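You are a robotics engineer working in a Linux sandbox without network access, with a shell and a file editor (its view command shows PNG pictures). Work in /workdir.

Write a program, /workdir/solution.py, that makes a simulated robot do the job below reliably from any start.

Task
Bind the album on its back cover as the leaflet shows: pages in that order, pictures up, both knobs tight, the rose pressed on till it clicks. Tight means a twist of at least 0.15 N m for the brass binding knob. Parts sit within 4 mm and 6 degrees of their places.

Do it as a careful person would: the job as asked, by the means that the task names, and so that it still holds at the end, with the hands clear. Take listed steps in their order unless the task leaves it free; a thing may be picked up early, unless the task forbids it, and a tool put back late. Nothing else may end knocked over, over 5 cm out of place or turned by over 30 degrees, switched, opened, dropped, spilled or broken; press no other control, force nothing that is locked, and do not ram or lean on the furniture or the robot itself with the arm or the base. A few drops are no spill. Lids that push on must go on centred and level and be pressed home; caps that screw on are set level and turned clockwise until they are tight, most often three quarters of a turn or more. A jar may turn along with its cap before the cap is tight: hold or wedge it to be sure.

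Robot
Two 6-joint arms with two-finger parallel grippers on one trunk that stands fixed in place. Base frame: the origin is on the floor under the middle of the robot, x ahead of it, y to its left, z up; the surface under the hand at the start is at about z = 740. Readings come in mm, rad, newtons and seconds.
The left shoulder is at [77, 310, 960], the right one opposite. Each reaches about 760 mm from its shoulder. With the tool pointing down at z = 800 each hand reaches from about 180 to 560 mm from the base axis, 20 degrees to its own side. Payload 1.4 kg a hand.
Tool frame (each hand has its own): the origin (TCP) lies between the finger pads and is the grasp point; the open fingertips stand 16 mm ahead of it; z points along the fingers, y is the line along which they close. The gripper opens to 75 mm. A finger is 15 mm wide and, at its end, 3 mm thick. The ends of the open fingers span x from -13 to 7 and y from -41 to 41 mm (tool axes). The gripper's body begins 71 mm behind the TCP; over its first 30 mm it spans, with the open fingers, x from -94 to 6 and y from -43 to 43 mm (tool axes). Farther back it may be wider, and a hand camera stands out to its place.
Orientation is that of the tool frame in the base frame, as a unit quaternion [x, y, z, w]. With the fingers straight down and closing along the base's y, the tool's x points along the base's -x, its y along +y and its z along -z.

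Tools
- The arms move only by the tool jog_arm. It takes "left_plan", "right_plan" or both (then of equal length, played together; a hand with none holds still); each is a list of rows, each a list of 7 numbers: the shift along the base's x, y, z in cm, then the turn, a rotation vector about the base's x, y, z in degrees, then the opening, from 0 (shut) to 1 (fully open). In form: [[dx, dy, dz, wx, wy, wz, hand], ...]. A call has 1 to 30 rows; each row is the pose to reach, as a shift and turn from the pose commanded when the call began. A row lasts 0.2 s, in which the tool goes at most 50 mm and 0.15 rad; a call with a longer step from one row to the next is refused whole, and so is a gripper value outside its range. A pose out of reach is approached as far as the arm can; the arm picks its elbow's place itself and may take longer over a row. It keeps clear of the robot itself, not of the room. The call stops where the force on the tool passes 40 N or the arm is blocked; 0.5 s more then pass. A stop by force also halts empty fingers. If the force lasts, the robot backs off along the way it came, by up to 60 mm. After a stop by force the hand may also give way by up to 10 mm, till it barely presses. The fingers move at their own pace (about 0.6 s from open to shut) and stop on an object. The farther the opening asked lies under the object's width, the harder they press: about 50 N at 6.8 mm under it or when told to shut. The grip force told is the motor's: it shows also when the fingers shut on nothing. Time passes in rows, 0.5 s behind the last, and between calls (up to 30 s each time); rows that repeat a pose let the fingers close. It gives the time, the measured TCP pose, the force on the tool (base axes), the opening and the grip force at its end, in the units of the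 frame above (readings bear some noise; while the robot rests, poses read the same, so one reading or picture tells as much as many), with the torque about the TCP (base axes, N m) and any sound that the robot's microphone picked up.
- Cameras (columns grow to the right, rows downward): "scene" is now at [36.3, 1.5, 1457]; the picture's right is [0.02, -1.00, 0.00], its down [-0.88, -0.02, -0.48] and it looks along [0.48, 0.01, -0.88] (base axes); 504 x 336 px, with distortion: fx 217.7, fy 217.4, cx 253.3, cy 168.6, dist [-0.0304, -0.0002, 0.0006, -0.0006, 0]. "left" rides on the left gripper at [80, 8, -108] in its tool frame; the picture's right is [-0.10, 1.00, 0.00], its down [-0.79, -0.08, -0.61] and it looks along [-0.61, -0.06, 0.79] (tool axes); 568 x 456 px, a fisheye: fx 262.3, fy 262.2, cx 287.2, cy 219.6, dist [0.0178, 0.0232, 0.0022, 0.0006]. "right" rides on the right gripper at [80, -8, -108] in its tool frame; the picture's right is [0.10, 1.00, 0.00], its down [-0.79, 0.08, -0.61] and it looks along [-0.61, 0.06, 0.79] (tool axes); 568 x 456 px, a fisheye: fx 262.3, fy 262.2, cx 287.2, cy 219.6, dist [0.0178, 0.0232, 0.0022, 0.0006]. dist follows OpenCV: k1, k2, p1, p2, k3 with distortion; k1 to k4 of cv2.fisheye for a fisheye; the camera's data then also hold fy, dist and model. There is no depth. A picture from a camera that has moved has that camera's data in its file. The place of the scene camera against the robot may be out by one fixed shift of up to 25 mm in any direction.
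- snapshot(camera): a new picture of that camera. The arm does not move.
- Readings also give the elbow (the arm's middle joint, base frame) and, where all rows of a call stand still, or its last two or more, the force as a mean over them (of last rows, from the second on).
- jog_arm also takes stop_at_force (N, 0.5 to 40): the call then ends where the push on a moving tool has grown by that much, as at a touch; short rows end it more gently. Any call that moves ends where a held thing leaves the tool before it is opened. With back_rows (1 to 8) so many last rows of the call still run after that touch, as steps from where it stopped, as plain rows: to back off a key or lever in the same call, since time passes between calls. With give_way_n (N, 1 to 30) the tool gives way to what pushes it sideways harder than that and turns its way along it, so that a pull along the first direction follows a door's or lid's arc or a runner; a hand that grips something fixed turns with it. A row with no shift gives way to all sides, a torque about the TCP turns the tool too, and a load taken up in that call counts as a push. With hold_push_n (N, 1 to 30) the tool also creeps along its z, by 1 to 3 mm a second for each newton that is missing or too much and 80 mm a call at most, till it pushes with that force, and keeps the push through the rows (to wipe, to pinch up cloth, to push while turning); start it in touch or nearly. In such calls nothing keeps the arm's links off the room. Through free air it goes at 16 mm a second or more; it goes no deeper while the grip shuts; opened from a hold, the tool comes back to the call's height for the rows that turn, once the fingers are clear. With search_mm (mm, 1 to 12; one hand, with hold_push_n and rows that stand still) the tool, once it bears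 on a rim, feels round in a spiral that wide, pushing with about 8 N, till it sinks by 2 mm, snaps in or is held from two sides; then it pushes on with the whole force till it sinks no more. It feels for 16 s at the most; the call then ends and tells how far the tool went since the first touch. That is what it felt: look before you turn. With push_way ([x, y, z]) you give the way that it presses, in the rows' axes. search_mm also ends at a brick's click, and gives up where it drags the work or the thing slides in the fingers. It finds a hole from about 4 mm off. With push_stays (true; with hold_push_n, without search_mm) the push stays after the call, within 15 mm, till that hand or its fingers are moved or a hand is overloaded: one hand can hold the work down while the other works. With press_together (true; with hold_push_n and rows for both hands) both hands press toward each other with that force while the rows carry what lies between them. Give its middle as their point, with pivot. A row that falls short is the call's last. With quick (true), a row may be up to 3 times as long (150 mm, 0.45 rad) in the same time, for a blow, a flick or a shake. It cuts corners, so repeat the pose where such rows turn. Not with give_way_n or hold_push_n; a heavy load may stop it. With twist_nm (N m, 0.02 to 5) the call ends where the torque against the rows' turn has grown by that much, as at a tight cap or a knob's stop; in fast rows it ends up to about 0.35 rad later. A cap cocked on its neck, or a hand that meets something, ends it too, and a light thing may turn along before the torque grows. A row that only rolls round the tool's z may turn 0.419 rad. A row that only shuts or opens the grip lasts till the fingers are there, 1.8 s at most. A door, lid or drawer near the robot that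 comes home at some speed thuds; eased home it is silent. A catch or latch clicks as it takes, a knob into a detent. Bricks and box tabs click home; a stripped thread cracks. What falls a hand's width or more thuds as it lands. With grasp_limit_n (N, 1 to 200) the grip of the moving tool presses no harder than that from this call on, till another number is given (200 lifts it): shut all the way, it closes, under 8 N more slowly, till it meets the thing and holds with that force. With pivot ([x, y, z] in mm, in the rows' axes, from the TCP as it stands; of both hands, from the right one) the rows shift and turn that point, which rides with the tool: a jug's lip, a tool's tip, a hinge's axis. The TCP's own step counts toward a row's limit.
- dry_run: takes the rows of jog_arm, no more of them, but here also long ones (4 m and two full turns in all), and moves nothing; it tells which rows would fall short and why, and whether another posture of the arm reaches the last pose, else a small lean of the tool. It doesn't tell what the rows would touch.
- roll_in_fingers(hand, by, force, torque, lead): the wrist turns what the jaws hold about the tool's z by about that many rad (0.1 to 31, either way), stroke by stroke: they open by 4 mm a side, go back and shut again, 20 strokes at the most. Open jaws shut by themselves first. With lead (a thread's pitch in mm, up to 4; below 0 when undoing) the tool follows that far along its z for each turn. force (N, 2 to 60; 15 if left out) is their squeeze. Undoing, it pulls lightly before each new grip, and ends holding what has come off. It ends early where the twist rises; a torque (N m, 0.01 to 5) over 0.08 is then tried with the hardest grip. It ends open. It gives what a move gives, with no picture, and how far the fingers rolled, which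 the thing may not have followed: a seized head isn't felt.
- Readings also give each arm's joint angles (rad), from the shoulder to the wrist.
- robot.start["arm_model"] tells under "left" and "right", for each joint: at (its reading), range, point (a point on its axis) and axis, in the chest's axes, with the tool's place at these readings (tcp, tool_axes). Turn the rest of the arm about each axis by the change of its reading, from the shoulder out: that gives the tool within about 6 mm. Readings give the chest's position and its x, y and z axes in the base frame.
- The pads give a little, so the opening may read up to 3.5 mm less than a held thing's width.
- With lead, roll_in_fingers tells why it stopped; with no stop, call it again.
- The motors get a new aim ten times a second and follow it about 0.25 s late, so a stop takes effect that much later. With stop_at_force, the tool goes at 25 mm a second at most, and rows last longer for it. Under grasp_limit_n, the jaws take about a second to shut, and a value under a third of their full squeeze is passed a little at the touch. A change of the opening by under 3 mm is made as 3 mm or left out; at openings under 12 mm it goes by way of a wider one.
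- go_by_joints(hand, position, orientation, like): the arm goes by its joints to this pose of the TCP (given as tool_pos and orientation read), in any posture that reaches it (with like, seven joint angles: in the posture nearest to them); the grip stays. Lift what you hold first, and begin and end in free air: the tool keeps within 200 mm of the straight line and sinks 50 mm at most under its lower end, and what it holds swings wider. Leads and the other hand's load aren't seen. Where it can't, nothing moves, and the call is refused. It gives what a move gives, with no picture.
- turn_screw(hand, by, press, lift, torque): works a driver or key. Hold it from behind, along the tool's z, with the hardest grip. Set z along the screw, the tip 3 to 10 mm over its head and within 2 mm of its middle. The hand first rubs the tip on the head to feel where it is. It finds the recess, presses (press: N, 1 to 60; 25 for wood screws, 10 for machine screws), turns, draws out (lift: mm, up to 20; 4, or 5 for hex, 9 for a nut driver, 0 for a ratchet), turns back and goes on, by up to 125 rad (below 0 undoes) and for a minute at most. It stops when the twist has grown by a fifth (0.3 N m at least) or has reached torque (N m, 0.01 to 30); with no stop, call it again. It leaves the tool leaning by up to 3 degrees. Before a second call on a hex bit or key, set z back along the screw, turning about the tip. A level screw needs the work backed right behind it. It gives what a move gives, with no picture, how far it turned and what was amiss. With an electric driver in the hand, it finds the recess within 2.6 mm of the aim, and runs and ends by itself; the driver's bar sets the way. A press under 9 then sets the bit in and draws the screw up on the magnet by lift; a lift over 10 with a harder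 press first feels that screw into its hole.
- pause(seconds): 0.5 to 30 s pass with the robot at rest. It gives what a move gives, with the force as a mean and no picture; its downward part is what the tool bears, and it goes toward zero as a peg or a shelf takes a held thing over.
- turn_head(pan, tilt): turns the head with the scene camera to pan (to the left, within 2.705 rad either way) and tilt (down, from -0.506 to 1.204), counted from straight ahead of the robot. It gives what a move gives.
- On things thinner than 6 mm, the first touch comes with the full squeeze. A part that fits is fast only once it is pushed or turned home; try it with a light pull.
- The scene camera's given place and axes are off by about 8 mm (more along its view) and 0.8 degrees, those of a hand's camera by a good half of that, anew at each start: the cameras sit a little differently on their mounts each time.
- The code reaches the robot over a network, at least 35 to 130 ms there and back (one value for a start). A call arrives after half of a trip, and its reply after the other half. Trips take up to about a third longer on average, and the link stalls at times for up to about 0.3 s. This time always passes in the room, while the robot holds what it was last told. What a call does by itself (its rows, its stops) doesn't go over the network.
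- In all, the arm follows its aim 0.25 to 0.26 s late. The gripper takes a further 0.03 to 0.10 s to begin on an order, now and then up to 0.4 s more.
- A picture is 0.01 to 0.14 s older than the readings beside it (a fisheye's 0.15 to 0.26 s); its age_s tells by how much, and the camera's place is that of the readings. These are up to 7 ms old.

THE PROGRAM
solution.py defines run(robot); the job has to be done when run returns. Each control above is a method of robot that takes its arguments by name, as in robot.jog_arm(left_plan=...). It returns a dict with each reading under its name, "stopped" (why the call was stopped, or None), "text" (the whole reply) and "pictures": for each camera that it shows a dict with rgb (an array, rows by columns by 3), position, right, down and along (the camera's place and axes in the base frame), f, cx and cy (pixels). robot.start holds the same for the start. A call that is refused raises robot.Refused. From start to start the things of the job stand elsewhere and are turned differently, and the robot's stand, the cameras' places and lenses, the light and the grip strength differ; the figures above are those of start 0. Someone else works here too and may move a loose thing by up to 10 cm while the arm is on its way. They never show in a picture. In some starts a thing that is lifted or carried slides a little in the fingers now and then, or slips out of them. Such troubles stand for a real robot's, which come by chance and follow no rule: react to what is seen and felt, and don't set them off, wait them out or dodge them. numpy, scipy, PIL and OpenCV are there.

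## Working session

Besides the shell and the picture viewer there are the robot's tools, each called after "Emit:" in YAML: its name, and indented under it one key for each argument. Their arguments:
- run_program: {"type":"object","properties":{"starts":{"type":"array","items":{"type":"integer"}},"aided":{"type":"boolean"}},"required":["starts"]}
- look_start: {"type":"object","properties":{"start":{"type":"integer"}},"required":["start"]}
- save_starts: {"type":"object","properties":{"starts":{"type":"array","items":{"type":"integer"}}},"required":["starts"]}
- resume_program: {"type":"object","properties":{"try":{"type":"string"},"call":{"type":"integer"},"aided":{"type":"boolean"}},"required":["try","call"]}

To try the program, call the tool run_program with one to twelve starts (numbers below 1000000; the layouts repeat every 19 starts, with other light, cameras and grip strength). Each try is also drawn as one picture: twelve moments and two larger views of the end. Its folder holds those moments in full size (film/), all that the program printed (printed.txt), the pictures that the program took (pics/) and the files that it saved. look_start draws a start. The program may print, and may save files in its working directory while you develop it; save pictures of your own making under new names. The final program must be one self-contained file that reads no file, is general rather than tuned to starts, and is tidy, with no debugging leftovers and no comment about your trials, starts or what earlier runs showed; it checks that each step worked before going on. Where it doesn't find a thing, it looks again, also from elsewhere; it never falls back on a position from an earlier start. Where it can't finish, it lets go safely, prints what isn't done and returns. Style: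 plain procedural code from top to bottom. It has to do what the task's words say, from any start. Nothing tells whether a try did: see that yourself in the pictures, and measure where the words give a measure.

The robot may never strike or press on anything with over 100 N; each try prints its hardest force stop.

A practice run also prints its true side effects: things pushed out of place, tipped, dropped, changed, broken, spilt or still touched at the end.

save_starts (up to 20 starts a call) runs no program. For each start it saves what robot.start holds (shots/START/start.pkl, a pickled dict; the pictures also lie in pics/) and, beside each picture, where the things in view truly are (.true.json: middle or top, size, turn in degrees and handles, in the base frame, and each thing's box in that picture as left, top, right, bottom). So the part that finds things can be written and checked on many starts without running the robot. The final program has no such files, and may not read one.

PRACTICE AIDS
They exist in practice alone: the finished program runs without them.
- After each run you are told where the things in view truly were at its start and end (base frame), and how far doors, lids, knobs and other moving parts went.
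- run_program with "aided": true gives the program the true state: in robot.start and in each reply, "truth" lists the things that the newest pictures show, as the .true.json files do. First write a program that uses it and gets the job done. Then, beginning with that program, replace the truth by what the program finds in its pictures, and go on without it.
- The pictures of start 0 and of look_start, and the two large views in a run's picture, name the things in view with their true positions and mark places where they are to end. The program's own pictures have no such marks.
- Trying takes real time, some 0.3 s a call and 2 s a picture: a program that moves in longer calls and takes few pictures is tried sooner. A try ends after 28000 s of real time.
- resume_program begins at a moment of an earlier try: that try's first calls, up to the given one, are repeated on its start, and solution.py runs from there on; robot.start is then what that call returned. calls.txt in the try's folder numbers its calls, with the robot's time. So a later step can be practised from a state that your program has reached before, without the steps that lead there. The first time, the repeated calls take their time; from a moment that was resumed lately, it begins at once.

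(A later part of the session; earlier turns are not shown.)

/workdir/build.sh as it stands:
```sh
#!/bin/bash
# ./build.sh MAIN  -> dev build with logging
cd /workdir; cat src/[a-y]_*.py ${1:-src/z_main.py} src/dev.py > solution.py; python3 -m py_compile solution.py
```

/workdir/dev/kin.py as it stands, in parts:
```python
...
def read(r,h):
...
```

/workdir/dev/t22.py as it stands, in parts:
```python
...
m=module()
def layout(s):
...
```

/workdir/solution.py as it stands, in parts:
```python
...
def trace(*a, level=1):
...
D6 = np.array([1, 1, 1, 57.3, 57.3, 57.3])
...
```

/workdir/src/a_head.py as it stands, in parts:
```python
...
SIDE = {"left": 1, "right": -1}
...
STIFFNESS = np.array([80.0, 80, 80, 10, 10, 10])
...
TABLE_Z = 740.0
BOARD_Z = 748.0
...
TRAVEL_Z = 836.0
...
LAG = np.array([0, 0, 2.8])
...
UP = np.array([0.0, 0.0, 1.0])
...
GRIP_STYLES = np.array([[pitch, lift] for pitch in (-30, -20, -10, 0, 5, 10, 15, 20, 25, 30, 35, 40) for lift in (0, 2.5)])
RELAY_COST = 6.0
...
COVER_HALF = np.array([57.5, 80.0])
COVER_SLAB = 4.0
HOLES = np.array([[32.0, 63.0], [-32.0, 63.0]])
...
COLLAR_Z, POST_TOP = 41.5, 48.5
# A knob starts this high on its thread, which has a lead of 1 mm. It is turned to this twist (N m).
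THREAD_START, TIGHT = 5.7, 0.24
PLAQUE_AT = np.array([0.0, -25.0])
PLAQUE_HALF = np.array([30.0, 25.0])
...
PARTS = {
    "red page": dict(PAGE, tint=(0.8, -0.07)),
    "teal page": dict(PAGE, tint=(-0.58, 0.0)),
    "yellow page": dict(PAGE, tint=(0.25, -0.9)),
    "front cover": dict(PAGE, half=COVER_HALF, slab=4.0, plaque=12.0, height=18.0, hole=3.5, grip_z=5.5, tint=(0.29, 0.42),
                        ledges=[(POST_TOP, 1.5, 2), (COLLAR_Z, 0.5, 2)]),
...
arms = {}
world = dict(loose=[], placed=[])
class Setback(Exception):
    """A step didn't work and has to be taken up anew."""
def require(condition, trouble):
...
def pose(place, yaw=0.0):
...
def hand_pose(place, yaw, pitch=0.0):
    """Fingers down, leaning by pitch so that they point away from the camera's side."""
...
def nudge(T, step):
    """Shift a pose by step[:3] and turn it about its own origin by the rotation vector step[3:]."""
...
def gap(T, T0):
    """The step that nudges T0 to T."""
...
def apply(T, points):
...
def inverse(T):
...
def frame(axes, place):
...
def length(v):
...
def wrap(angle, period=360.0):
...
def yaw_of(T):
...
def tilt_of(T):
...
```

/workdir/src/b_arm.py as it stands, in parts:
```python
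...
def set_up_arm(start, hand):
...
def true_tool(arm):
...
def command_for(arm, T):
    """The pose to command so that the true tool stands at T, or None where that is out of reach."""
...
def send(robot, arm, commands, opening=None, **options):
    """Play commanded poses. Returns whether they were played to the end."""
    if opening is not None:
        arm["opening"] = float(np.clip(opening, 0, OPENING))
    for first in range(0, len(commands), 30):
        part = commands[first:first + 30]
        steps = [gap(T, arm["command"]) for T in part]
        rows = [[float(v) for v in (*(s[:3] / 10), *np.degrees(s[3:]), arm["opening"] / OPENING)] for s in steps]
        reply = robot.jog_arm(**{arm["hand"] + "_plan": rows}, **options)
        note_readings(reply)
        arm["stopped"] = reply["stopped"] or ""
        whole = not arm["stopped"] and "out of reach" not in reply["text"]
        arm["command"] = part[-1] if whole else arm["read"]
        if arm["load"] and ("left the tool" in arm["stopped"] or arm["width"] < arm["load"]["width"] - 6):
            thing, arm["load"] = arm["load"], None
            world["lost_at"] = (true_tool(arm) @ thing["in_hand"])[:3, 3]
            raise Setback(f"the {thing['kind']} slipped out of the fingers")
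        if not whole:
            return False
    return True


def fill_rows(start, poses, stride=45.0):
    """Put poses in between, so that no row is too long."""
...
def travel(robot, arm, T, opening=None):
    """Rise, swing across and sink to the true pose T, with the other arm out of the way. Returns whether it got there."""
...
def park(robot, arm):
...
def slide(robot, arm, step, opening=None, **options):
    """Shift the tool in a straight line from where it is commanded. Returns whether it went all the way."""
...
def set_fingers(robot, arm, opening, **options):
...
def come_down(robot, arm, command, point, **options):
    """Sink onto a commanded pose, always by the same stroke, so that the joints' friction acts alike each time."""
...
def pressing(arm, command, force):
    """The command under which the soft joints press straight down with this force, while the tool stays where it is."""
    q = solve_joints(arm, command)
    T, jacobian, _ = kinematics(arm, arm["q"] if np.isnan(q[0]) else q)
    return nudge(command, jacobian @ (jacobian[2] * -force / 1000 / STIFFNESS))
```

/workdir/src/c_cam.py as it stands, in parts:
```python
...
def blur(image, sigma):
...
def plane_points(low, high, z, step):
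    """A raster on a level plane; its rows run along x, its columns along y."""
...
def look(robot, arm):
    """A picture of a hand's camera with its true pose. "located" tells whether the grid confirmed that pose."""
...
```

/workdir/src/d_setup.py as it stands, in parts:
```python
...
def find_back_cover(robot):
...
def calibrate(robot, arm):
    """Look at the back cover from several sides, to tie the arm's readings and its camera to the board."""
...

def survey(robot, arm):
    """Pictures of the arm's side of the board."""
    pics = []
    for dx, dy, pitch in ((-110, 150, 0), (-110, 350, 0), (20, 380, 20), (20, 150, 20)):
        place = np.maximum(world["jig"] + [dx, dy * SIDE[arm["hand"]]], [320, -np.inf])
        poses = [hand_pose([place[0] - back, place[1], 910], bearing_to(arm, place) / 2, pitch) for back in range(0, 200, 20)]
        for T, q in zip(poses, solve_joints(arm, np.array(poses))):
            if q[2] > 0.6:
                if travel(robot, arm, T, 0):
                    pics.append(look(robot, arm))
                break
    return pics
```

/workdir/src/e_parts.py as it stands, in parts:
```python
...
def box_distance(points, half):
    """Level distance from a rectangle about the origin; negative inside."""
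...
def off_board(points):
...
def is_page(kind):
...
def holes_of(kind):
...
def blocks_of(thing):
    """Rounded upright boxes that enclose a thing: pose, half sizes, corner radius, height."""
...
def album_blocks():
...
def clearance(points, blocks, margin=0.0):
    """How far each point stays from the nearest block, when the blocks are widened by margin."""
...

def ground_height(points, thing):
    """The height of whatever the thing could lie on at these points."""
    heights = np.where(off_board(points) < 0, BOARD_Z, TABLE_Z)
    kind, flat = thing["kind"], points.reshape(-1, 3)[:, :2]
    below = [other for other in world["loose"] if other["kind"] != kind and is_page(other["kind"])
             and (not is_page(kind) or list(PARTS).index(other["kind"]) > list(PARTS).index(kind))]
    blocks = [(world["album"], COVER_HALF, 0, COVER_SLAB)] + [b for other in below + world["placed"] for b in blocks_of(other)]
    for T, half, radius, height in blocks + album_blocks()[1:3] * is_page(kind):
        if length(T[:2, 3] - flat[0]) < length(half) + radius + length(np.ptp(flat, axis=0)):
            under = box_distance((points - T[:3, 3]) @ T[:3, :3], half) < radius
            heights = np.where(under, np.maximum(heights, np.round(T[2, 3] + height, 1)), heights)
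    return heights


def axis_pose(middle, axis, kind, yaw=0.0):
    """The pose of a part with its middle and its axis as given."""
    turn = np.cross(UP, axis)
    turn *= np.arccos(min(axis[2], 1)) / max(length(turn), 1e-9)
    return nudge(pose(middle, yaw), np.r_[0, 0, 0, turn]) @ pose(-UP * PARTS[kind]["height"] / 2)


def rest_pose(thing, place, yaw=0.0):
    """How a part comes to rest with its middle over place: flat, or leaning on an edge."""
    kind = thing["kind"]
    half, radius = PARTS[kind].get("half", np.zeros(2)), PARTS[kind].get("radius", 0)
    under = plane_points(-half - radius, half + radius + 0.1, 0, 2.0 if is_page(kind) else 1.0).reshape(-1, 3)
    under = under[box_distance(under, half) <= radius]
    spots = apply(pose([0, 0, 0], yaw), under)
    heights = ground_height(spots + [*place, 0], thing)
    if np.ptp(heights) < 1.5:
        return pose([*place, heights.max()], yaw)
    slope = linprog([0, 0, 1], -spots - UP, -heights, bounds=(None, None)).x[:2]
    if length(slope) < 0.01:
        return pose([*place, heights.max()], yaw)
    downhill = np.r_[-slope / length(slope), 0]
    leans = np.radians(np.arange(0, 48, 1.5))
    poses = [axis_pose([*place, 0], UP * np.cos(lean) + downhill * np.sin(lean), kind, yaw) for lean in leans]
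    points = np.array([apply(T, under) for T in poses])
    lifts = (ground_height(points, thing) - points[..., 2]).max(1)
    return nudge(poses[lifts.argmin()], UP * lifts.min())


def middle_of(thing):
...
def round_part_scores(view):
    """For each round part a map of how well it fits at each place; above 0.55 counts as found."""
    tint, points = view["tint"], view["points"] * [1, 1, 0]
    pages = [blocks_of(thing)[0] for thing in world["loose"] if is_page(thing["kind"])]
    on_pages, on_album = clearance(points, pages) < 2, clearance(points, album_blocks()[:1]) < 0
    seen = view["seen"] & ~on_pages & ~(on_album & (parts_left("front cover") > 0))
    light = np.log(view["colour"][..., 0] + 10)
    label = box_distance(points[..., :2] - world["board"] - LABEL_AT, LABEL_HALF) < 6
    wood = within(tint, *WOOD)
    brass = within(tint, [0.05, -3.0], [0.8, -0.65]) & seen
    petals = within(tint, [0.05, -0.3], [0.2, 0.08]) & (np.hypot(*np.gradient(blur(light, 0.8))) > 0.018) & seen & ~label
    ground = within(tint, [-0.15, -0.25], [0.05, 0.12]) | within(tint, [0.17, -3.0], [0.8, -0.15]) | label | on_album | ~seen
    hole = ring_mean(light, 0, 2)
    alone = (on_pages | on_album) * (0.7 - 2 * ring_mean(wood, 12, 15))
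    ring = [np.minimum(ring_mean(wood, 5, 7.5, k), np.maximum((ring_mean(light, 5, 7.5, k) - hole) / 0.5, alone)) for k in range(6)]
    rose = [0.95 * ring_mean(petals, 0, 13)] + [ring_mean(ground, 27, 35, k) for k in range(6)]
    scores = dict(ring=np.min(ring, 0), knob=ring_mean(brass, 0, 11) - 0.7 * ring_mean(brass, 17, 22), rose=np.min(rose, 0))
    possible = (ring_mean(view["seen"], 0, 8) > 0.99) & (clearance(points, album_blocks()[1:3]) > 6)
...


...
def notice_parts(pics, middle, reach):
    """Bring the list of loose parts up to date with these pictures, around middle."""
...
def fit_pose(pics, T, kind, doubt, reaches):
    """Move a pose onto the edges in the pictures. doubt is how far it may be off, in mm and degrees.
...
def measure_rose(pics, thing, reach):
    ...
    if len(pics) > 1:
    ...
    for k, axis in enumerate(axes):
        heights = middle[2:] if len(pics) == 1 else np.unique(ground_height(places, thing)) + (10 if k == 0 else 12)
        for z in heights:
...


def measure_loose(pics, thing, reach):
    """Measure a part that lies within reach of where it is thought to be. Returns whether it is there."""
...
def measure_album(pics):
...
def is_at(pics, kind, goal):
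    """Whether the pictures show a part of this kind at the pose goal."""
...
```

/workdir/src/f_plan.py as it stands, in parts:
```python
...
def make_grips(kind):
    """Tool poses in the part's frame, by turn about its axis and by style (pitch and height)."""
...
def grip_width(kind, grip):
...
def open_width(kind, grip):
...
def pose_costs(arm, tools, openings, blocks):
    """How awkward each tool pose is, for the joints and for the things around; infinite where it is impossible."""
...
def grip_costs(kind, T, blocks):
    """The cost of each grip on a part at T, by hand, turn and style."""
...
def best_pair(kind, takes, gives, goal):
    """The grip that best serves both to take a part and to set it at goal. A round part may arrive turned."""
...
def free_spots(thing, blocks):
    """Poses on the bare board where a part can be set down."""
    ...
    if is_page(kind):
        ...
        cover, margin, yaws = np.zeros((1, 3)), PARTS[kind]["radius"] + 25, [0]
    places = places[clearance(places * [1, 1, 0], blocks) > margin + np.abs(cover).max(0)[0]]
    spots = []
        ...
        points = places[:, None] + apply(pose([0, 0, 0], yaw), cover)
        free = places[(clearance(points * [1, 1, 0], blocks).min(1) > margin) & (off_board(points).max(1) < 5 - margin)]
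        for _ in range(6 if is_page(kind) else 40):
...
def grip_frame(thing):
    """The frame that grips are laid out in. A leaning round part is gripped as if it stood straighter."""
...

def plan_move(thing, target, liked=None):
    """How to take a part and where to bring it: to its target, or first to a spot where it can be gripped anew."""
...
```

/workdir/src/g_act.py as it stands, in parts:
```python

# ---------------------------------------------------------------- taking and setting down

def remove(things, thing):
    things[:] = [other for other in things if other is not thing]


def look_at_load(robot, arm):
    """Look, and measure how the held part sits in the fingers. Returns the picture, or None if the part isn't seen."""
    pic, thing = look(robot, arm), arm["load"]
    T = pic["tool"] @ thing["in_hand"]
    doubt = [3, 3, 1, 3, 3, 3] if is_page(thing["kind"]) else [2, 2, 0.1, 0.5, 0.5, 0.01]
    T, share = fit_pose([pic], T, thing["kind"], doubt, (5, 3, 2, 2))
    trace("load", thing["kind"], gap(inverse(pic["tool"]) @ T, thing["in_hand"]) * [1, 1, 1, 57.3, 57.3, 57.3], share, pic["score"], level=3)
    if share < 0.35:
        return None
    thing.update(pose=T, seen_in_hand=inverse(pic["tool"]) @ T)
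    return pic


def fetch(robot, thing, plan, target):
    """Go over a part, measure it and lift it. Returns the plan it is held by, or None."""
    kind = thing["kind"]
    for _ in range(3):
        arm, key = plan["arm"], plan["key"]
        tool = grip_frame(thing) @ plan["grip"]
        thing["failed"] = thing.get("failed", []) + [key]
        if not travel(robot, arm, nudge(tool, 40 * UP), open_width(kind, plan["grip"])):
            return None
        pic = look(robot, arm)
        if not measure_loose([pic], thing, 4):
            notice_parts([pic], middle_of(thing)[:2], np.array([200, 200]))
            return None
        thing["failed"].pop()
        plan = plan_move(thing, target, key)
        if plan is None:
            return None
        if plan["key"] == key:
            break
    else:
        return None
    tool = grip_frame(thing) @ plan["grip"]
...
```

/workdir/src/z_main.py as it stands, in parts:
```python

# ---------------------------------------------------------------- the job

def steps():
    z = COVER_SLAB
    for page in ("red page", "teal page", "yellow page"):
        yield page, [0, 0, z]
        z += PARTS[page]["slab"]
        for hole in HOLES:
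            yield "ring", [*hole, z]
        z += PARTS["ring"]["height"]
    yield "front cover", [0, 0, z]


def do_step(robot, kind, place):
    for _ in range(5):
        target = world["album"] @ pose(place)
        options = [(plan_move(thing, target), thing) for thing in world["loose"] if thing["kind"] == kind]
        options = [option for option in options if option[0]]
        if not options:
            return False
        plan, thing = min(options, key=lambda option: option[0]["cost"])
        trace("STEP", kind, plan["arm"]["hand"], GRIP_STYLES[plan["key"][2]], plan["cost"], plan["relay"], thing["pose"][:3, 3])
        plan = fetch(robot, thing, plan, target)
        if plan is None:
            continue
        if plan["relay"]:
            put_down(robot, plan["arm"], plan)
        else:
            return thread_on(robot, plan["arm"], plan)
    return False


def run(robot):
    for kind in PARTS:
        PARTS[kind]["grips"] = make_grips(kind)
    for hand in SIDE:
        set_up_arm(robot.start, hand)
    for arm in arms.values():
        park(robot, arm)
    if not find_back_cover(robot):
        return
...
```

```bash
cd /workdir && python3 - <<'E'
p='src/e_parts.py'; s=open(p).read()
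a=s.index('def ground_height'); b=s.index('def axis_pose')
s=s[:a]+'''def ground_height(points, thing):
    """The height of whatever the thing could lie on at these points."""
    heights = np.where(off_board(points) < 0, BOARD_Z, TABLE_Z)
    kind, flat = thing["kind"], points.reshape(-1, 3)[:, :2]
    later = list(PARTS)[list(PARTS).index(kind) + 1:] if is_page(kind) else PARTS
    below = [other for other in world["loose"] if is_page(other["kind"]) and other["kind"] in later] + world["placed"]
    blocks = [(world["album"], COVER_HALF, 0, COVER_SLAB)] + [block for other in below for block in blocks_of(other)]
    for T, half, radius, height in blocks + album_blocks()[1:3] * is_page(kind):
        if length(T[:2, 3] - flat[0]) < length(half) + radius + length(np.ptp(flat, axis=0)):
            local = (points[..., :2] - T[:2, 3]) @ T[:2, :2]
            top = np.round(T[2, 3] + height + local @ T[2, :2], 1)
            heights = np.where(box_distance(local, half) < radius, np.maximum(heights, top), heights)
    return heights


'''+s[b:]
s=s.replace('tint, points = view["tint"], view["points"] * [1, 1, 0]','tint, points = view["tint"], view["points"] * [1, 1, 0] + TABLE_Z * UP')
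s=s.replace('''heights = middle[2:] if len(pics) == 1 else np.unique(ground_height(places, thing)) + (10 if k == 0 else 12)''',
 '''heights = middle[2:] if len(pics) == 1 else np.unique(ground_height(places, thing).round()) + (10 if k == 0 else 12)''')
open(p,'w').write(s)

p='src/f_plan.py'; s=open(p).read()
s=s.replace('clearance(places * [1, 1, 0], blocks)','clearance(places, blocks)').replace('clearance(points * [1, 1, 0], blocks)','clearance(points, blocks)')
a=s.index('def plan_move')
s=s[:a]+'''def blocks_around(thing):
    return album_blocks() + [block for other in world["loose"] if other is not thing for block in blocks_of(other)]


def plan_move(thing, target, liked=None):
    """How to take a part and where to bring it: to its target, or first to a spot where it can be gripped anew."""
    kind, T, blocks = thing["kind"], grip_frame(thing), blocks_around(thing)
    takes = grip_costs(kind, T, blocks)
    takes[:, np.abs((T @ PARTS[kind]["grips"])[:, 0, :3, 1] @ thing["pose"][:3, 2]) > 0.1] = np.inf
    if liked is not None:
        takes[liked] -= 1.5
    for hand, turn, _ in thing.get("failed", ()):
        takes[hand, turn] += 5
    gives = grip_costs(kind, nudge(target, 5 * UP), album_blocks())
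    if kind == "knob":
        gives = np.max([np.roll(gives, steps, 1) for steps in range(FIRST_TURN // 15 + 1)], 0)
    best = dict(best_pair(kind, takes, gives, target), relay=False)
    if T is not thing["pose"]:
        best["cost"] = np.inf
    if best["cost"] > takes.min() + RELAY_COST + 3:
        for spot in free_spots(thing, blocks):
            there = grip_costs(kind, spot, blocks)
            plan = dict(best_pair(kind, takes, there, spot), relay=True)
            onward = best_pair(kind, there, gives, target)["cost"]
            plan["cost"] += RELAY_COST + min(onward, 40 + length(spot[:2, 3] - target[:2, 3]) / 10)
            best = min(best, plan, key=lambda option: option["cost"])
    return best if np.isfinite(best["cost"]) else None


def plan_aside(thing):
    """The best free spot to set a part down with the grip that holds it."""
    kind, blocks = thing["kind"], blocks_around(thing)
    takes = np.full((2, *PARTS[kind]["grips"].shape[:2]), np.inf)
    takes[thing["plan"]["key"]] = 0
    plans = [best_pair(kind, takes, grip_costs(kind, spot, blocks), spot) for spot in free_spots(thing, blocks)]
    return min(plans, key=lambda plan: plan["cost"])


def plan_strokes(thing):
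    """The hand and the grip that can turn a placed knob farthest in one stroke, and the turns that the stroke runs between."""
    others = album_blocks()[:3] + [block for other in world["placed"] if other is not thing for block in blocks_of(other)]
    costs = grip_costs("knob", thing["pose"], others)
    best = -np.inf, None
    for hand, style, turn in np.argwhere(np.isfinite(costs).transpose(0, 2, 1) & (GRIP_STYLES[:, 1:] > 0)):
        worst = np.maximum.accumulate(np.roll(costs[hand, :, style], -turn))
        merit = np.sqrt(np.arange(len(worst))) * 4 - worst
        if merit.max() > best[0] and merit.argmax() > 1:
            arm, grip = list(arms.values())[hand], PARTS["knob"]["grips"][0, style]
            best = merit.max(), (arm, grip, 15.0 * (turn + merit.argmax()), 15.0 * turn)
    require(best[1], "no hand can turn the knob")
    return best[1]


def look_around(robot, place):
    """Pictures of a place from up to three sides."""
    pics = []
    eyes = np.array([[0, 90], [0, -90], [90, 0], [-90, 0], [-90, 70], [-90, -70], [-170, 0], [-150, 90], [-150, -90]])
    turns = np.array([hand_pose([0, 0, 0], yaw, pitch) for yaw in range(-180, 180, 15) for pitch in (0, 15, 30)])
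    for eye in np.c_[eyes + place[:2], np.full(len(eyes), BOARD_Z + 205)]:
        options = []
        for arm in arms.values():
            tools = turns.copy()
            tools[:, :3, 3] = eye - tools[:, :3, :3] @ arm["mount"][:3, 3]
            sight = (place - eye) / length(place - eye) @ (tools[:, :3, :3] @ arm["mount"][:3, :3])
            costs = pose_costs(arm, tools, np.zeros(len(tools)), []) + 2 * arm["parked"]
            costs[(sight[:, 2] < 0.74) | (sight[:, 1] > -0.12) | (sight[:, 1] < -0.6)] = np.inf
            options.append((costs.min(), arm, tools[costs.argmin()]))
        cost, arm, tool = min(options, key=lambda option: option[0])
        if cost < 12 and travel(robot, arm, tool, 0):
            pics.append(look(robot, arm))
        if len(pics) == 3:
            break
    return pics


'''
open(p,'w').write(s)

p='src/a_head.py'; s=open(p).read()
s=s.replace('''# A knob starts this high on its thread, which has a lead of 1 mm. It is turned to this twist (N m).
THREAD_START, TIGHT = 5.7, 0.24
''','''# A knob starts this high on its thread, which has a lead of 1 mm. It is turned this far as it is set on,
# and in the end to this twist (N m).
THREAD_START, FIRST_TURN, TIGHT = 5.7, 60, 0.24
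''')
open(p,'w').write(s)

open('src/g_act.py','w').write('''# ---------------------------------------------------------------- taking and setting down

def remove(things, thing):
    things[:] = [other for other in things if other is not thing]


def look_at_load(robot, arm, strict=True):
    """Look, and measure how the held part sits in the fingers. A round part that has slid has to be gripped anew."""
    pic, thing = look(robot, arm), arm["load"]
    kind = thing["kind"]
    T = expected = pic["tool"] @ thing["in_hand"]
    if kind != "rose":
        doubt = [3, 3, 1, 3, 3, 3] if is_page(kind) else [2, 2, 0.1, 0.5, 0.5, 0.01]
        fits = [fit_pose([pic], T, kind, doubt, reaches) for reaches in ((5, 3, 2, 2), (14, 8, 5, 3, 2, 2))]
        T, share = fits[int(fits[1][1] > fits[0][1] + 0.1)]
        slid = length(apply(T, holes_of(kind)) - apply(expected, holes_of(kind))).max()
        trace("load", kind, gap(inverse(pic["tool"]) @ T, thing["in_hand"]) * D6, share, slid, pic["located"], level=2 if slid > 1.5 or share < 0.5 else 3)
        require(not strict or share > 0.35 and (is_page(kind) or slid < 2), f"the {kind} slid in the fingers")
        if is_page(kind) and share > 0.35 and slid > 2:
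            thing["in_hand"] = inverse(pic["tool"]) @ T
    thing.update(pose=T, seen_in_hand=inverse(pic["tool"]) @ T)
    return pic


def go_over(robot, thing, plan, target):
    """Bring the open hand over a part and measure the part. Returns the plan for it as it really lies."""
    kind = thing["kind"]
    for _ in range(3):
        arm, key = plan["arm"], plan["key"]
        thing["failed"] = thing.get("failed", []) + [key]
        tool = grip_frame(thing) @ plan["grip"]
        require(travel(robot, arm, nudge(tool, 40 * UP), open_width(kind, plan["grip"])), f"the way to the {kind} is blocked")
        if not measure_loose([look(robot, arm)], thing, 4):
            remove(world["loose"], thing)
            world["lost"] = kind, middle_of(thing)
            raise Setback(f"the {kind} isn't where it was")
        thing["failed"].pop()
        plan = plan_move(thing, target, key)
        require(plan, f"no hand can take the {kind}")
        if plan["key"] == key:
            return plan
    raise Setback(f"no steady grip found for the {kind}")


def take(robot, thing, plan):
    """Sink the open fingers round a part, shut them and lift it."""
    kind, arm = thing["kind"], plan["arm"]
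    thing["failed"].append(plan["key"])
    come_down(robot, arm, command_for(arm, nudge(grip_frame(thing) @ plan["grip"], 6 * UP - LAG)), [0, 0, 16])
    pic = look(robot, arm)
    require(measure_loose([pic], thing, 2) or kind == "rose", f"the {kind} has moved")
    tool = grip_frame(thing) @ plan["grip"]
    miss = gap(nudge(tool, 6 * UP), pic["tool"])
    trace("grip miss", miss * D6, arm["force"], level=2)
    slide(robot, arm, miss - np.r_[6 * UP, 0, 0, 0])
    set_fingers(robot, arm, 0)
    pic = look(robot, arm)
    trace("shut", gap(pic["tool"], tool) * D6, arm["force"], arm["width"], level=2)
    require(abs(arm["width"] - grip_width(kind, plan["grip"]) + 1.5) < 4, f"the fingers missed the {kind}")
    T = thing["pose"]
    if not is_page(kind):
        T = nudge(T, -pic["tool"][:3, 1] * [1, 1, 0] * apply(inverse(pic["tool"]), middle_of(thing))[1])
    if kind != "rose":
        T = fit_pose([pic], T, kind, [2, 2, 0.02, 0.02, 0.02, 3 if is_page(kind) else 0.02], (5, 3, 2, 2))[0]
    thing.update(in_hand=inverse(pic["tool"]) @ T, lean=inverse(grip_frame(thing)) @ thing["pose"], width=arm["width"],
                 plan=plan, failed=[], on_post=False)
    arm["load"] = thing
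    remove(world["loose"], thing)
    slide(robot, arm, 20 * UP)
    look_at_load(robot, arm)


def let_go(robot, arm):
    thing, arm["load"] = arm["load"], None
    set_fingers(robot, arm, open_width(thing["kind"], thing["plan"]["grip"]))
    slide(robot, arm, 45 * UP)


def put_down(robot, arm, spot):
    """Set the held part on the bare board. One that leans in the fingers rights itself there."""
    thing = arm["load"]
    rise = PARTS[thing["kind"]].get("radius", 0) * np.sin(np.radians(tilt_of(thing["lean"])))
    spot_as_held = nudge(spot @ pose(thing["lean"][:3, 3]), rise * UP) @ frame(thing["lean"][:3, :3].T, [0, 0, 0])
    travel(robot, arm, nudge(spot_as_held @ inverse(thing["in_hand"]), 25 * UP))
    look_at_load(robot, arm, False)
    command = command_for(arm, nudge(spot_as_held @ inverse(thing["in_hand"]), -LAG))
    require(command is not None and length(thing["pose"][:2, 3] - spot[:2, 3]) < 25, "the free spot is out of reach")
    come_down(robot, arm, command, [0, 0, 16])
    let_go(robot, arm)
    thing["pose"] = spot
    world["loose"].append(thing)


# ---------------------------------------------------------------- threading parts on

def line_up(robot, arm, goal):
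    """Bring the held part down to the pose goal, till its holes are in their places."""
    thing = arm["load"]
    holes = holes_of(thing["kind"])
    require(travel(robot, arm, nudge(goal @ inverse(thing["in_hand"]), 18 * UP)), "the way to the album is blocked")
    look_at_load(robot, arm)
    command = command_for(arm, nudge(goal @ inverse(thing["seen_in_hand"]), -LAG))
    require(command is not None, "the album is out of reach with this grip")
    for count in range(8):
        come_down(robot, arm, command, apply(thing["in_hand"], holes.mean(0)))
        pic = look_at_load(robot, arm)
        miss = apply(goal, holes) - apply(thing["pose"], holes)
        trace("miss", miss.ravel(), tilt_of(thing["pose"]), arm["force"], level=2)
        if length(miss[:, :2]).max() < 0.8 + 0.1 * count and miss[:, 2].max() < 2.5 and tilt_of(thing["pose"]) < 1.5:
            break
        command = nudge(command, gap(goal @ inverse(thing["seen_in_hand"]), pic["tool"]) / (1.2 + count / 2))


def ease_on(robot, arm, goal):
    """Ease the held part past its ledges. Where it catches, lift it and try where the posts now seem to be."""
    thing = arm["load"]
    kind = thing["kind"]
    holes, ledges = holes_of(kind), PARTS[kind]["ledges"]
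    line_up(robot, arm, nudge(goal, UP * (BOARD_Z + ledges[0][0] + 3 - goal[2, 3])))
    middle = apply(goal, holes).mean(0)
    offsets = plane_points([-5, -5], [5.1, 5.1], 0, 0.2)[..., :2]
    belief = np.exp(-0.5 * (length(offsets) / (1.5 if kind == "rose" else 0.7)) ** 2)
    command = nudge(arm["command"], UP * (BOARD_Z - apply(thing["pose"], holes)[:, 2].mean()))
    stage, caught = 0, False
    for _ in range(25):
        rows = [nudge(command, UP * (ledges[stage][0] + rise)) for rise in (8.5, 8.5, 2, -3.5 - ledges[stage][2])]
        send(robot, arm, fill_rows(arm["command"], rows if caught else rows[-1:]))
        look_at_load(robot, arm)
        now = apply(thing["pose"], holes)
        height, miss = now[:, 2].max() - BOARD_Z, (now.mean(0) - middle)[:2]
        trace("peck", stage, height, miss, wrap(yaw_of(thing["pose"]) - yaw_of(goal)), tilt_of(thing["pose"]), arm["force"], level=2)
        passed = sum(height < z - sink for z, _, sink in ledges)
        if passed == len(ledges):
            return
        stage, caught = passed, passed <= stage
        for k, (_, play, _) in enumerate(ledges[:passed + caught]):
            belief = belief * (0.5 + 0.45 * np.tanh((length(offsets - miss) - play) / 0.4) * (1 if k == passed else -1))
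        if caught:
            aim = offsets[np.unravel_index(blur(belief, 2).argmax(), belief.shape)]
            turn = np.radians(wrap(yaw_of(goal) - yaw_of(thing["pose"]))) * UP * is_page(kind)
            shift = np.r_[aim - miss, 0] + np.cross(turn, command[:3, 3] - middle)
            command = nudge(command, 0.7 * np.r_[shift, turn])
    raise Setback(f"the {kind} doesn't go on")


def set_on_album(robot, arm, goal):
    """Thread the held part on, let go and see that it is there. A knob gets its first turn, the rose its press."""
    thing = arm["load"]
    kind = thing["kind"]
    ease_on(robot, arm, goal)
    if kind == "knob":
        goal = nudge(goal, THREAD_START * UP)
        commands = [pressing(arm, T, 3) for T in turned(arm, goal[:3, 3], np.linspace(0, FIRST_TURN, 13))]
        send(robot, arm, fill_rows(arm["command"], commands + turned(arm, goal[:3, 3], [FIRST_TURN])))
        thing.update(turn=0.0, near_seat=False, idle=[])
    else:
        slide(robot, arm, UP * (goal[2, 3] - 0.5 - thing["pose"][2, 3]))
    thing["fast"] = press_home(robot, arm) if kind == "rose" else kind != "knob"
    let_go(robot, arm)
    pic = look(robot, arm)
    if not is_at([pic], kind, goal) and not (kind == "rose" and thing["fast"]):
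        world["lost"] = kind, goal[:3, 3]
        raise Setback(f"the {kind} isn't in its place")
    thing["pose"] = goal
    world["placed"].append(thing)
    measure_album([pic])


# ---------------------------------------------------------------- fastening

def turned(arm, axis, angles):
    """The present command, turned clockwise by these angles about the upright line through the true point axis."""
    pivot = axis + arm["read"][:3, 3] - true_tool(arm)[:3, 3]
    return [pose(pivot, -angle) @ pose(-pivot) @ arm["command"] for angle in angles]


def twist_at(arm, axis):
    """The torque against a clockwise turn about the upright line through axis."""
    return arm["moment"][2] + np.cross(true_tool(arm)[:3, 3] - axis, arm["force"])[2] / 1000


def grip_in_place(robot, arm, tool, kind):
    """Centre the open fingers on a part that sits on the album and shut them. Returns the correction it took."""
    trim = np.zeros(3)
    for count in range(5):
        miss = gap(tool, look(robot, arm)["tool"])
        trace("regrip", miss * D6, arm["force"], level=2)
        across = abs(miss[:3] @ tool[:3, 1])
        if across < 1.5 + 0.3 * count and length(miss[:2]) < 3 + 0.3 * count and -2.5 < miss[2] < 1.5:
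            break
        slide(robot, arm, miss)
        trim += miss[:3]
    set_fingers(robot, arm, 0)
    require(abs(arm["width"] - 2 * PARTS[kind]["radius"] + 1) < 3, f"the fingers missed the {kind}")
    return trim


def sweep(robot, arm, knob, grip, first, last, step, **options):
    """Carry the hand round the knob's axis, from one turn to another. Returns whether it went all the way."""
    turns = np.linspace(first, last, int(abs(last - first) / step) + 2)
    commands = [command_for(arm, knob["pose"] @ pose([0, 0, 0], turn) @ grip) for turn in turns]
    return send(robot, arm, fill_rows(arm["command"], [T for T in commands if T is not None]), **options)


def feel_seat(robot, arm, knob, room):
    """Turn on in small steps while the twist keeps rising. Returns how far it turned."""
    axis, idle = knob["pose"][:3, 3], np.clip(np.median(knob["idle"] or [0.08]), 0, 0.15)
    angle = 0
    while angle < room and not knob["fast"]:
        whole = send(robot, arm, turned(arm, axis, [2.5] * 2))
        angle, twist = angle + 2.5, twist_at(arm, axis) - idle
        trace("feel", angle, twist, idle, arm["force"], arm["width"], level=2)
        knob["fast"], knob["near_seat"] = twist > TIGHT, twist > 0.07 or angle < 10
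        if not whole or not knob["near_seat"]:
            break
    return angle


def screw_home(robot, knob):
    """Turn a knob clockwise, stroke by stroke, till it is tight."""
    arm, grip, first, last = plan_strokes(knob)
    opening, axis = open_width("knob", grip), knob["pose"][:3, 3]
    trace("strokes", arm["hand"], first, last, np.degrees(np.arcsin(-grip[2, 0])))
    tool = knob["pose"] @ pose([0, 0, 0], first) @ grip
    require(travel(robot, arm, nudge(tool, 30 * UP), opening), "the way to the knob is blocked")
    if not is_at([look(robot, arm)], "knob", knob["pose"]) and knob["turn"] < 180:
        remove(world["placed"], knob)
        world["lost"] = "knob", axis
        raise Setback("the knob isn't on its post")
    send(robot, arm, fill_rows(arm["command"], [command_for(arm, nudge(tool, -LAG))], 10))
    while True:
        grip_in_place(robot, arm, knob["pose"] @ pose([0, 0, 0], first) @ grip, "knob")
        turn = first
        while turn > last + 3 and not knob["fast"]:
            if knob["near_seat"]:
                turn -= feel_seat(robot, arm, knob, turn - last)
            elif sweep(robot, arm, knob, grip, turn, last, 8 if knob["turn"] < 1400 else 4, twist_nm=0.12):
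                knob["idle"].append(twist_at(arm, axis))
                turn = last
            else:
                knob["near_seat"] = True
                turn += wrap(yaw_of(true_tool(arm) @ inverse(grip)) - yaw_of(knob["pose"]) - turn)
                trace("twist stop", turn, level=2)
        knob["pose"] = nudge(knob["pose"], -UP * np.clip(360 * THREAD_START - knob["turn"], 0, first - turn) / 360)
        knob["turn"] += first - turn
        trace("stroke", knob["turn"], twist_at(arm, axis), arm["force"], level=2)
        if knob["fast"]:
            send(robot, arm, fill_rows(arm["command"], [arm["read"]]))
        set_fingers(robot, arm, opening)
        if knob["fast"] or knob["turn"] > 360 * (THREAD_START + 3):
            break
        sweep(robot, arm, knob, grip, turn, first, 7.5)
    slide(robot, arm, 45 * UP)
    require(knob["fast"], "the knob doesn't get tight")


def press_home(robot, arm):
    """Press what the fingers hold straight down, harder and harder, till it clicks. Returns whether it did."""
    rest, clicks = arm["command"], world["clicks"]
    for force in range(5, 40, 5):
        clicked = world["clicks"] > clicks
        whole = send(robot, arm, fill_rows(arm["command"], [pressing(arm, rest, force)] * 3, 10))
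        trace("press", force, arm["force"], world["clicks"] - clicks, level=2)
        if clicked or not whole:
            break
    send(robot, arm, fill_rows(arm["command"], [rest] * 2, 10))
    return world["clicks"] > clicks


def press_again(robot, rose):
    costs = grip_costs("rose", rose["pose"], album_blocks()[:-1])
    plan = best_pair("rose", costs, costs, rose["pose"])
    arm, tool, opening = plan["arm"], rose["pose"] @ plan["grip"], open_width("rose", plan["grip"])
    require(travel(robot, arm, nudge(tool, 30 * UP), opening), "the way to the rose is blocked")
    slide(robot, arm, -30 * UP)
    grip_in_place(robot, arm, tool, "rose")
    rose["fast"] = press_home(robot, arm)
    set_fingers(robot, arm, opening)
    slide(robot, arm, 45 * UP)
    require(rose["fast"], "the rose doesn't click")


''')

open('src/z_main.py','w').write('''# ---------------------------------------------------------------- the job

def steps():
    """The leaflet's steps: each part, and its place on the back cover."""
    z = COVER_SLAB
    for page in ("red page", "teal page", "yellow page"):
        yield page, [0, 0, z]
        z += PARTS[page]["slab"]
        for hole in HOLES:
            yield "ring", [*hole, z]
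        z += PARTS["ring"]["height"]
    yield "front cover", [0, 0, z]
    for hole in HOLES:
        yield "knob", [*hole, z + PARTS["front cover"]["slab"]]
    yield "rose", [*PLAQUE_AT, z + PARTS["front cover"]["plaque"]]


def goal_of(kind, place):
    """A step's pose. The rose goes by the front cover, which has some play on the posts."""
    T = world["album"] @ pose(place)
    if kind == "rose":
        cover = next(thing for thing in world["placed"] if thing["kind"] == "front cover")
        T[:2, 3] = apply(cover["pose"], [*PLAQUE_AT, PARTS["front cover"]["plaque"]])[:2]
    return T


def measure_cover(robot):
    cover = next(thing for thing in world["placed"] if thing["kind"] == "front cover")
    pics = look_around(robot, middle_of(cover))
    T, share = fit_pose(pics, cover["pose"], "front cover", [2, 2, 0.5, 0.2, 0.2, 2], (8, 5, 3, 2, 2))
    trace("cover", gap(T, cover["pose"]) * D6, share, [is_at(pics, "knob", t["pose"]) for t in world["placed"][-2:]])
    if share > 0.55:
        cover["pose"] = T


def free_hands(robot):
    """After a setback: set aside what a hand still holds, open the fingers and draw them up."""
    for arm in arms.values():
        if arm["load"]:
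            put_down(robot, arm, plan_aside(arm["load"])["goal"])
        elif true_tool(arm)[2, 3] < TRAVEL_Z:
            set_fingers(robot, arm, max(arm["opening"], arm["width"] + 12))
            slide(robot, arm, 45 * UP)


def find_lost(robot, goal):
    """Look for the part that is missing: in its place, on a post, or around where it was last."""
    kind, place = world["lost"]
    place = np.r_[place[:2], min(place[2], goal[2, 3])]
    pics = look_around(robot, place)
    del world["lost"]
    if length(place[:2] - goal[:2, 3]) < 80:
        heights = [goal[2, 3] + THREAD_START * (kind == "knob")] + [BOARD_Z + z for z, _, _ in PARTS[kind]["ledges"][1:]]
        for z in heights:
            thing = dict(kind=kind, pose=nudge(goal, UP * (z - goal[2, 3])), turn=0.0, near_seat=False, idle=[])
            if is_at(pics, kind, thing["pose"]):
                thing.update(fast=kind not in ("knob", "rose"), on_post=True)
                world["placed" if z == heights[0] else "loose"].append(thing)
                return
    notice_parts(pics, place[:2], np.array([200, 200]))
    for thing in world["loose"]:
        if thing["kind"] == kind != "rose" and length(middle_of(thing)[:2] - place[:2]) < 120:
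            measure_loose(pics, thing, 6)


def survey_all(robot):
    pics = [pic for arm in arms.values() for pic in survey(robot, arm)]
    notice_parts(pics + look_around(robot, world["album"][:3, 3]), world["board"], np.array([280, 560]))


def bring(robot, kind, goal):
    """Take the handiest part of a kind, one that lies on something first, and bring it a move nearer to its place."""
    things = [thing for thing in world["loose"] if thing["kind"] == kind]
    if not things:
        survey_all(robot)
        things = [thing for thing in world["loose"] if thing["kind"] == kind]
    require(things, f"no {kind} is to be seen")
    if kind == "rose" and not measure_loose(look_around(robot, middle_of(things[0])), things[0], 12):
        remove(world["loose"], things[0])
        world["lost"] = kind, middle_of(things[0])
        raise Setback("the rose isn't where it was")
    options = [(plan, thing) for thing in things if (plan := plan_move(thing, goal))]
    if not options:
        world["loose"] = [thing for thing in world["loose"] if thing["kind"] != kind]
        raise Setback(f"no hand can take the {kind}")
    plan, thing = min(options, key=lambda option: option[0]["cost"] - 100 * (middle_of(option[1])[2] > BOARD_Z + 6.5 and kind == "ring"))
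    trace("STEP", kind, plan["arm"]["hand"], GRIP_STYLES[plan["key"][2]], plan["cost"], plan["relay"], thing["pose"][:3, 3])
    plan = go_over(robot, thing, plan, goal)
    take(robot, thing, plan)
    if plan["relay"]:
        put_down(robot, plan["arm"], plan["goal"])
    else:
        set_on_album(robot, plan["arm"], plan["goal"])


def do_step(robot, index, kind, place):
    """Work at one step till its part is on and fast. Returns whether it is."""
    troubled = False
    for _ in range(14):
        try:
            if troubled:
                free_hands(robot)
                troubled = False
            if "lost" in world:
                find_lost(robot, goal_of(kind, place))
            if len(world["placed"]) == index:
                bring(robot, kind, goal_of(kind, place))
            if len(world["placed"]) > index:
                thing = world["placed"][index]
                if not thing["fast"]:
                    (screw_home if kind == "knob" else press_again)(robot, thing)
                return True
        except (Setback, robot.Refused) as trouble:
            print(f"Step {index + 1}: {trouble}.")
            trace("SETBACK", trouble)
            troubled = True
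    return False


def get_ready(robot):
    """Find the board, calibrate both arms on it and list the parts. Returns whether that worked."""
    for kind in PARTS:
        PARTS[kind]["grips"] = make_grips(kind)
    for hand in SIDE:
        set_up_arm(robot.start, hand)
    for arm in arms.values():
        park(robot, arm)
    if not find_back_cover(robot):
        return False
    pics = []
    for arm in arms.values():
        views = calibrate(robot, arm) or calibrate(robot, arm)
        if not views:
            return False
        world.setdefault("album", pose([*world["jig"], BOARD_Z]))
        pics += views + survey(robot, arm)
    measure_album([pic for pic in pics if pic["located"]])
    notice_parts(pics, world["board"], np.array([280, 560]))
    trace([t["kind"] for t in world["loose"]])
    return True


def bind_album(robot):
    """Returns the kinds of the parts that aren't on and fast."""
    todo = list(steps())
    for index, (kind, place) in enumerate(todo):
        if kind == "rose":
            world["placed"][-2].update(fast=False, near_seat=True)
            if not do_step(robot, index - 2, *todo[index - 2]):
                return ["knob", "rose"]
            measure_cover(robot)
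        if not do_step(robot, index, kind, place):
            return [kind for kind, _ in todo[index:]]
    return []


def run(robot):
    missing = bind_album(robot) if get_ready(robot) else [kind for kind, _ in steps()]
    for _ in range(3):
        try:
            if missing:
                free_hands(robot)
            for arm in arms.values():
                park(robot, arm)
            break
        except (Setback, robot.Refused) as trouble:
            print(f"Clearing the hands: {trouble}.")
    print("Not done: " + ", ".join(missing) + "." if missing else "The album is bound, both knobs are tight and the rose has clicked.")
''')
p='src/b_arm.py'; s=open(p).read()
s=s.replace('''            world["lost_at"] = (true_tool(arm) @ thing["in_hand"])[:3, 3]''','''            world["lost"] = thing["kind"], (true_tool(arm) @ thing["in_hand"] @ pose(UP * PARTS[thing["kind"]]["height"] / 2))[:3, 3]''')
s=s.replace('''    return nudge(command, jacobian @ (jacobian[2] * -force / 1000 / STIFFNESS))''','''    return nudge(command, jacobian @ (jacobian[2] * -force / 1000 / STIFFNESS))

''')
open(p,'w').write(s)
p='src/d_setup.py'; s=open(p).read()
s=s.replace('\n\n\n\n\ndef survey','\n\n\ndef survey').rstrip('\n')+'\n\n\n'
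open(p,'w').write(s)
p='src/c_cam.py'; s=open(p).read()
s=s.rstrip('\n')+'\n\n\n'
open(p,'w').write(s)
E
./build.sh && python3 -m pyflakes solution.py 2>/dev/null | head; cat dev/t22.py | head -40
```

```text
from data import *
import time
m=module()
def layout(s):
    th={}
    for c in ['scene','left','right']:
        for t in json.load(open(f'/workdir/shots/{s}/pics/000_{c}.true.json'))['things']: th[(t['name'],tuple(t['centre']))]=t
    th=list(th.values()); back=[t for t in th if t['name']=='back cover'][0]
    jig=np.array(back['centre'][:2]); loose=[]
    m.world.update(jig=jig,board=jig+m.BOARD_FROM_JIG,album=m.pose([*jig,748]),placed=[],loose=loose)
    for k,w in KEY.items():
        for t in th:
            if w in t['name'] and any(x in t['name'] for x in('album page','front cover','spacer','knob','rose')):
                c=np.array(t['centre'])
                T=m.pose([*c[:2],748],t['yaw']+90) if m.is_page(k) else m.rest_pose(k,c[:2])
                if k=='rose':
                    T=m.pose(c-[0,0,10])
                    if t['tilt']: T=m.nudge(m.pose(c),[0,0,0,np.radians(45),0,0])@m.pose([0,0,-10])
                loose.append(dict(kind=k,pose=T))
    st=pickle.load(open(f'/workdir/shots/{s}/start.pkl','rb'))
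    for h in m.SIDE: m.set_up_arm(st,h)
for k in m.PARTS: m.PARTS[k]['grips']=m.make_grips(k)
def steps():
    z=4
    for k in ('red page','teal page','yellow page'):
        yield k,[0,0,z]
        for h in m.HOLES: yield 'ring',[*h,z+3]
        z+=11
    yield 'front cover',[0,0,z]
    for h in m.HOLES: yield 'knob',[*h,z+4]
    yield 'rose',[0,-25,z+12]
if __name__=='__main__':
  for s in range(19):
    layout(s); out=[]; t0=time.time()
    for k,p in steps():
        target=m.world['album']@m.pose(p); o=k[:2]
        for n in range(3):
            plans=[(m.plan_move(t,target),t) for t in m.world['loose'] if t['kind']==k]
            plans=[x for x in plans if x[0]]
            if not plans: o+=':NONE'; break
```

```bash
cd /workdir && python3 - <<'E'
p='src/g_act.py'; s=open(p).read()
s=s.replace('''    spot_as_held = nudge(spot @ pose(thing["lean"][:3, 3]), rise * UP) @ frame(thing["lean"][:3, :3].T, [0, 0, 0])
    travel(robot, arm, nudge(spot_as_held @ inverse(thing["in_hand"]), 25 * UP))
    look_at_load(robot, arm, False)
    command = command_for(arm, nudge(spot_as_held @ inverse(thing["in_hand"]), -LAG))''','''    touching = nudge(spot @ thing["lean"], rise * UP)
    travel(robot, arm, nudge(touching @ inverse(thing["in_hand"]), 25 * UP))
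    look_at_load(robot, arm, False)
    command = command_for(arm, nudge(touching @ inverse(thing["in_hand"]), -LAG))''')
s=s.replace('(8.5, 8.5, 2, -3.5 - ledges[stage][2])','(8.5, 8.5, 2, -2.5 - ledges[stage][2])')
s=s.replace(''' and shut them. Returns the correction it took."""
    trim = np.zeros(3)
''',''' and shut them."""
''').replace('''        trim += miss[:3]
''','').replace('''    return trim
''','')
open(p,'w').write(s)
E
./build.sh; cat > dev/t37.py <<'E'
from t22 import *
import t22
class Fake:
    pass
def fake_travel(robot,arm,T,opening=None): robot.append((arm['hand'][0],T)); return True
m.travel=fake_travel; m.look=lambda r,a: r[-1]
for s in range(19):
    try: layout(s)
    except TypeError:
        pass
E
python3 - <<'E'
s=open('/workdir/dev/t22.py').read()
s=s.replace("m.rest_pose(k,c[:2])","m.rest_pose(dict(kind=k),c[:2])")
open('/workdir/dev/t22.py','w').write(s)
E
cat > dev/t37.py <<'E'
from t22 import *
def fake_travel(robot,arm,T,opening=None): robot.append((arm['hand'][0],T@arm['mount'])); return True
m.travel=fake_travel; m.look=lambda r,a: r[-1]
for s in range(19):
    layout(s); out=[]; t0=time.time()
    rose=[t for t in m.world['loose'] if t['kind']=='rose'][0]
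    for pl in (m.middle_of(rose), m.world['album'][:3,3]+[0,0,45]):
        out.append(' '.join('%s(%d,%d)'%(h,*(T[:2,3]-pl[:2]).round()) for h,T in m.look_around([],pl))+' |')
    out.append('tilt '+str([int(m.tilt_of(t['pose'])) for t in m.world['loose'] if t['kind']=='knob']))
    m.world['loose']=[t for t in m.world['loose'] if t['kind'] in('knob','rose')]
    m.world['placed']=[dict(kind=k,pose=m.world['album']@m.pose(p)) for k,p in list(m.steps())[:10]]
    for k,p in list(m.steps())[10:12]:
        T=m.world['album']@m.pose(p)
        plan,t=min([(m.plan_move(t,T),t) for t in m.world['loose'] if t['kind']==k],key=lambda o:o[0]['cost'])
        m.remove(m.world['loose'],t); t['pose']=m.nudge(T,5.7*m.UP); m.world['placed'].append(t)
        arm,g,a,b=m.plan_strokes(t)
        out.append('%s%.0f%s>%s p%.0f %d;'%(plan['arm']['hand'][0],plan['cost'],'R'*plan['relay'],arm['hand'][0],np.degrees(np.arcsin(-g[2,0])),a-b))
    print(s,*out,'%.0fs'%(time.time()-t0))
E
cd dev && python3 t37.py
```

```text
0 r(0,90) r(0,-90) r(-90,0) | l(0,90) r(0,-90) r(90,0) | tilt [0, 0] l0>l p10 210; l0>l p0 210; 0s
1 r(0,90) r(0,-90) r(90,0) | l(0,90) r(0,-90) r(90,0) | tilt [0, 0] l0>l p10 210; l1>l p0 210; 0s
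2 r(0,90) r(0,-90) r(-90,0) | l(0,90) r(0,-90) l(-90,0) | tilt [0, 0] l1>l p25 135; l3>l p5 210; 0s
3 r(0,90) r(0,-90) r(-90,0) | l(0,90) r(0,-90) l(-90,0) | tilt [0, 0] l1>l p25 135; l1>l p5 210; 0s
4 r(0,90) r(0,-90) r(90,0) | l(0,90) r(0,-90) l(-90,0) | tilt [0, 0] l1>l p25 135; l1>l p5 210; 0s
5 r(0,90) r(0,-90) r(90,0) | l(0,90) l(0,-90) l(90,0) | tilt [28, 0] l3>l p0 225; l7R>l p0 225; 3s
6 r(0,90) r(0,-90) r(-90,0) | l(0,90) r(0,-90) l(-90,0) | tilt [0, 0] l1>l p10 225; l3>l p0 225; 0s
7 r(0,90) r(0,-90) r(90,0) | l(0,90) l(0,-90) l(90,0) | tilt [0, 0] l0>l p0 210; l4>l p0 210; 0s
8 r(0,90) r(0,-90) r(90,0) | l(0,90) l(0,-90) l(90,0) | tilt [0, 0] l0>l p0 210; l1>l p0 210; 0s
9 r(0,90) r(0,-90) r(-90,0) | l(0,90) r(0,-90) l(90,0) | tilt [0, 0] l0>l p5 225; l0>l p0 210; 0s
10 r(0,90) r(0,-90) r(90,0) | l(0,90) l(0,-90) l(90,0) | tilt [0, 0] l0>l p0 210; l5>l p0 225; 0s
11 r(0,90) r(0,-90) r(90,0) | l(0,90) l(0,-90) l(90,0) | tilt [0, 0] l0>l p5 225; l0>l p0 210; 0s
12 r(0,90) r(0,-90) r(90,0) | l(0,90) l(0,-90) l(90,0) | tilt [29, 0] l0>l p0 225; l10R>l p0 225; 3s
13 r(0,90) r(0,-90) r(90,0) | l(0,90) l(0,-90) l(90,0) | tilt [0, 0] l0>l p0 210; l12>l p0 225; 0s
14 r(0,90) r(0,-90) r(90,0) | l(0,90) r(0,-90) l(90,0) | tilt [0, 0] l0>l p0 210; l0>l p0 210; 0s
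15 r(0,90) r(0,-90) r(-90,0) | l(0,90) r(0,-90) l(-90,0) | tilt [0, 0] l2>l p30 105; l0>l p10 225; 0s
16 r(0,90) r(0,-90) r(90,0) | l(0,90) l(0,-90) l(90,0) | tilt [0, 0] l0>l p0 210; l0>l p0 225; 0s
17 r(0,90) r(0,-90) r(90,0) | l(0,90) r(0,-90) l(90,0) | tilt [0, 0] l0>l p0 210; l0>l p0 210; 0s
18 r(0,90) r(0,-90) r(-90,0) | l(0,90) r(0,-90) r(90,0) | tilt [0, 0] l0>l p10 210; l0>l p0 210; 0s
```

```bash
cd /workdir && sed -i 's/2.0 if is_page(kind) else 1.0).reshape/2.0 if is_page(kind) else 0.75).reshape/' src/e_parts.py
./build.sh
```

```text
(no output)
```

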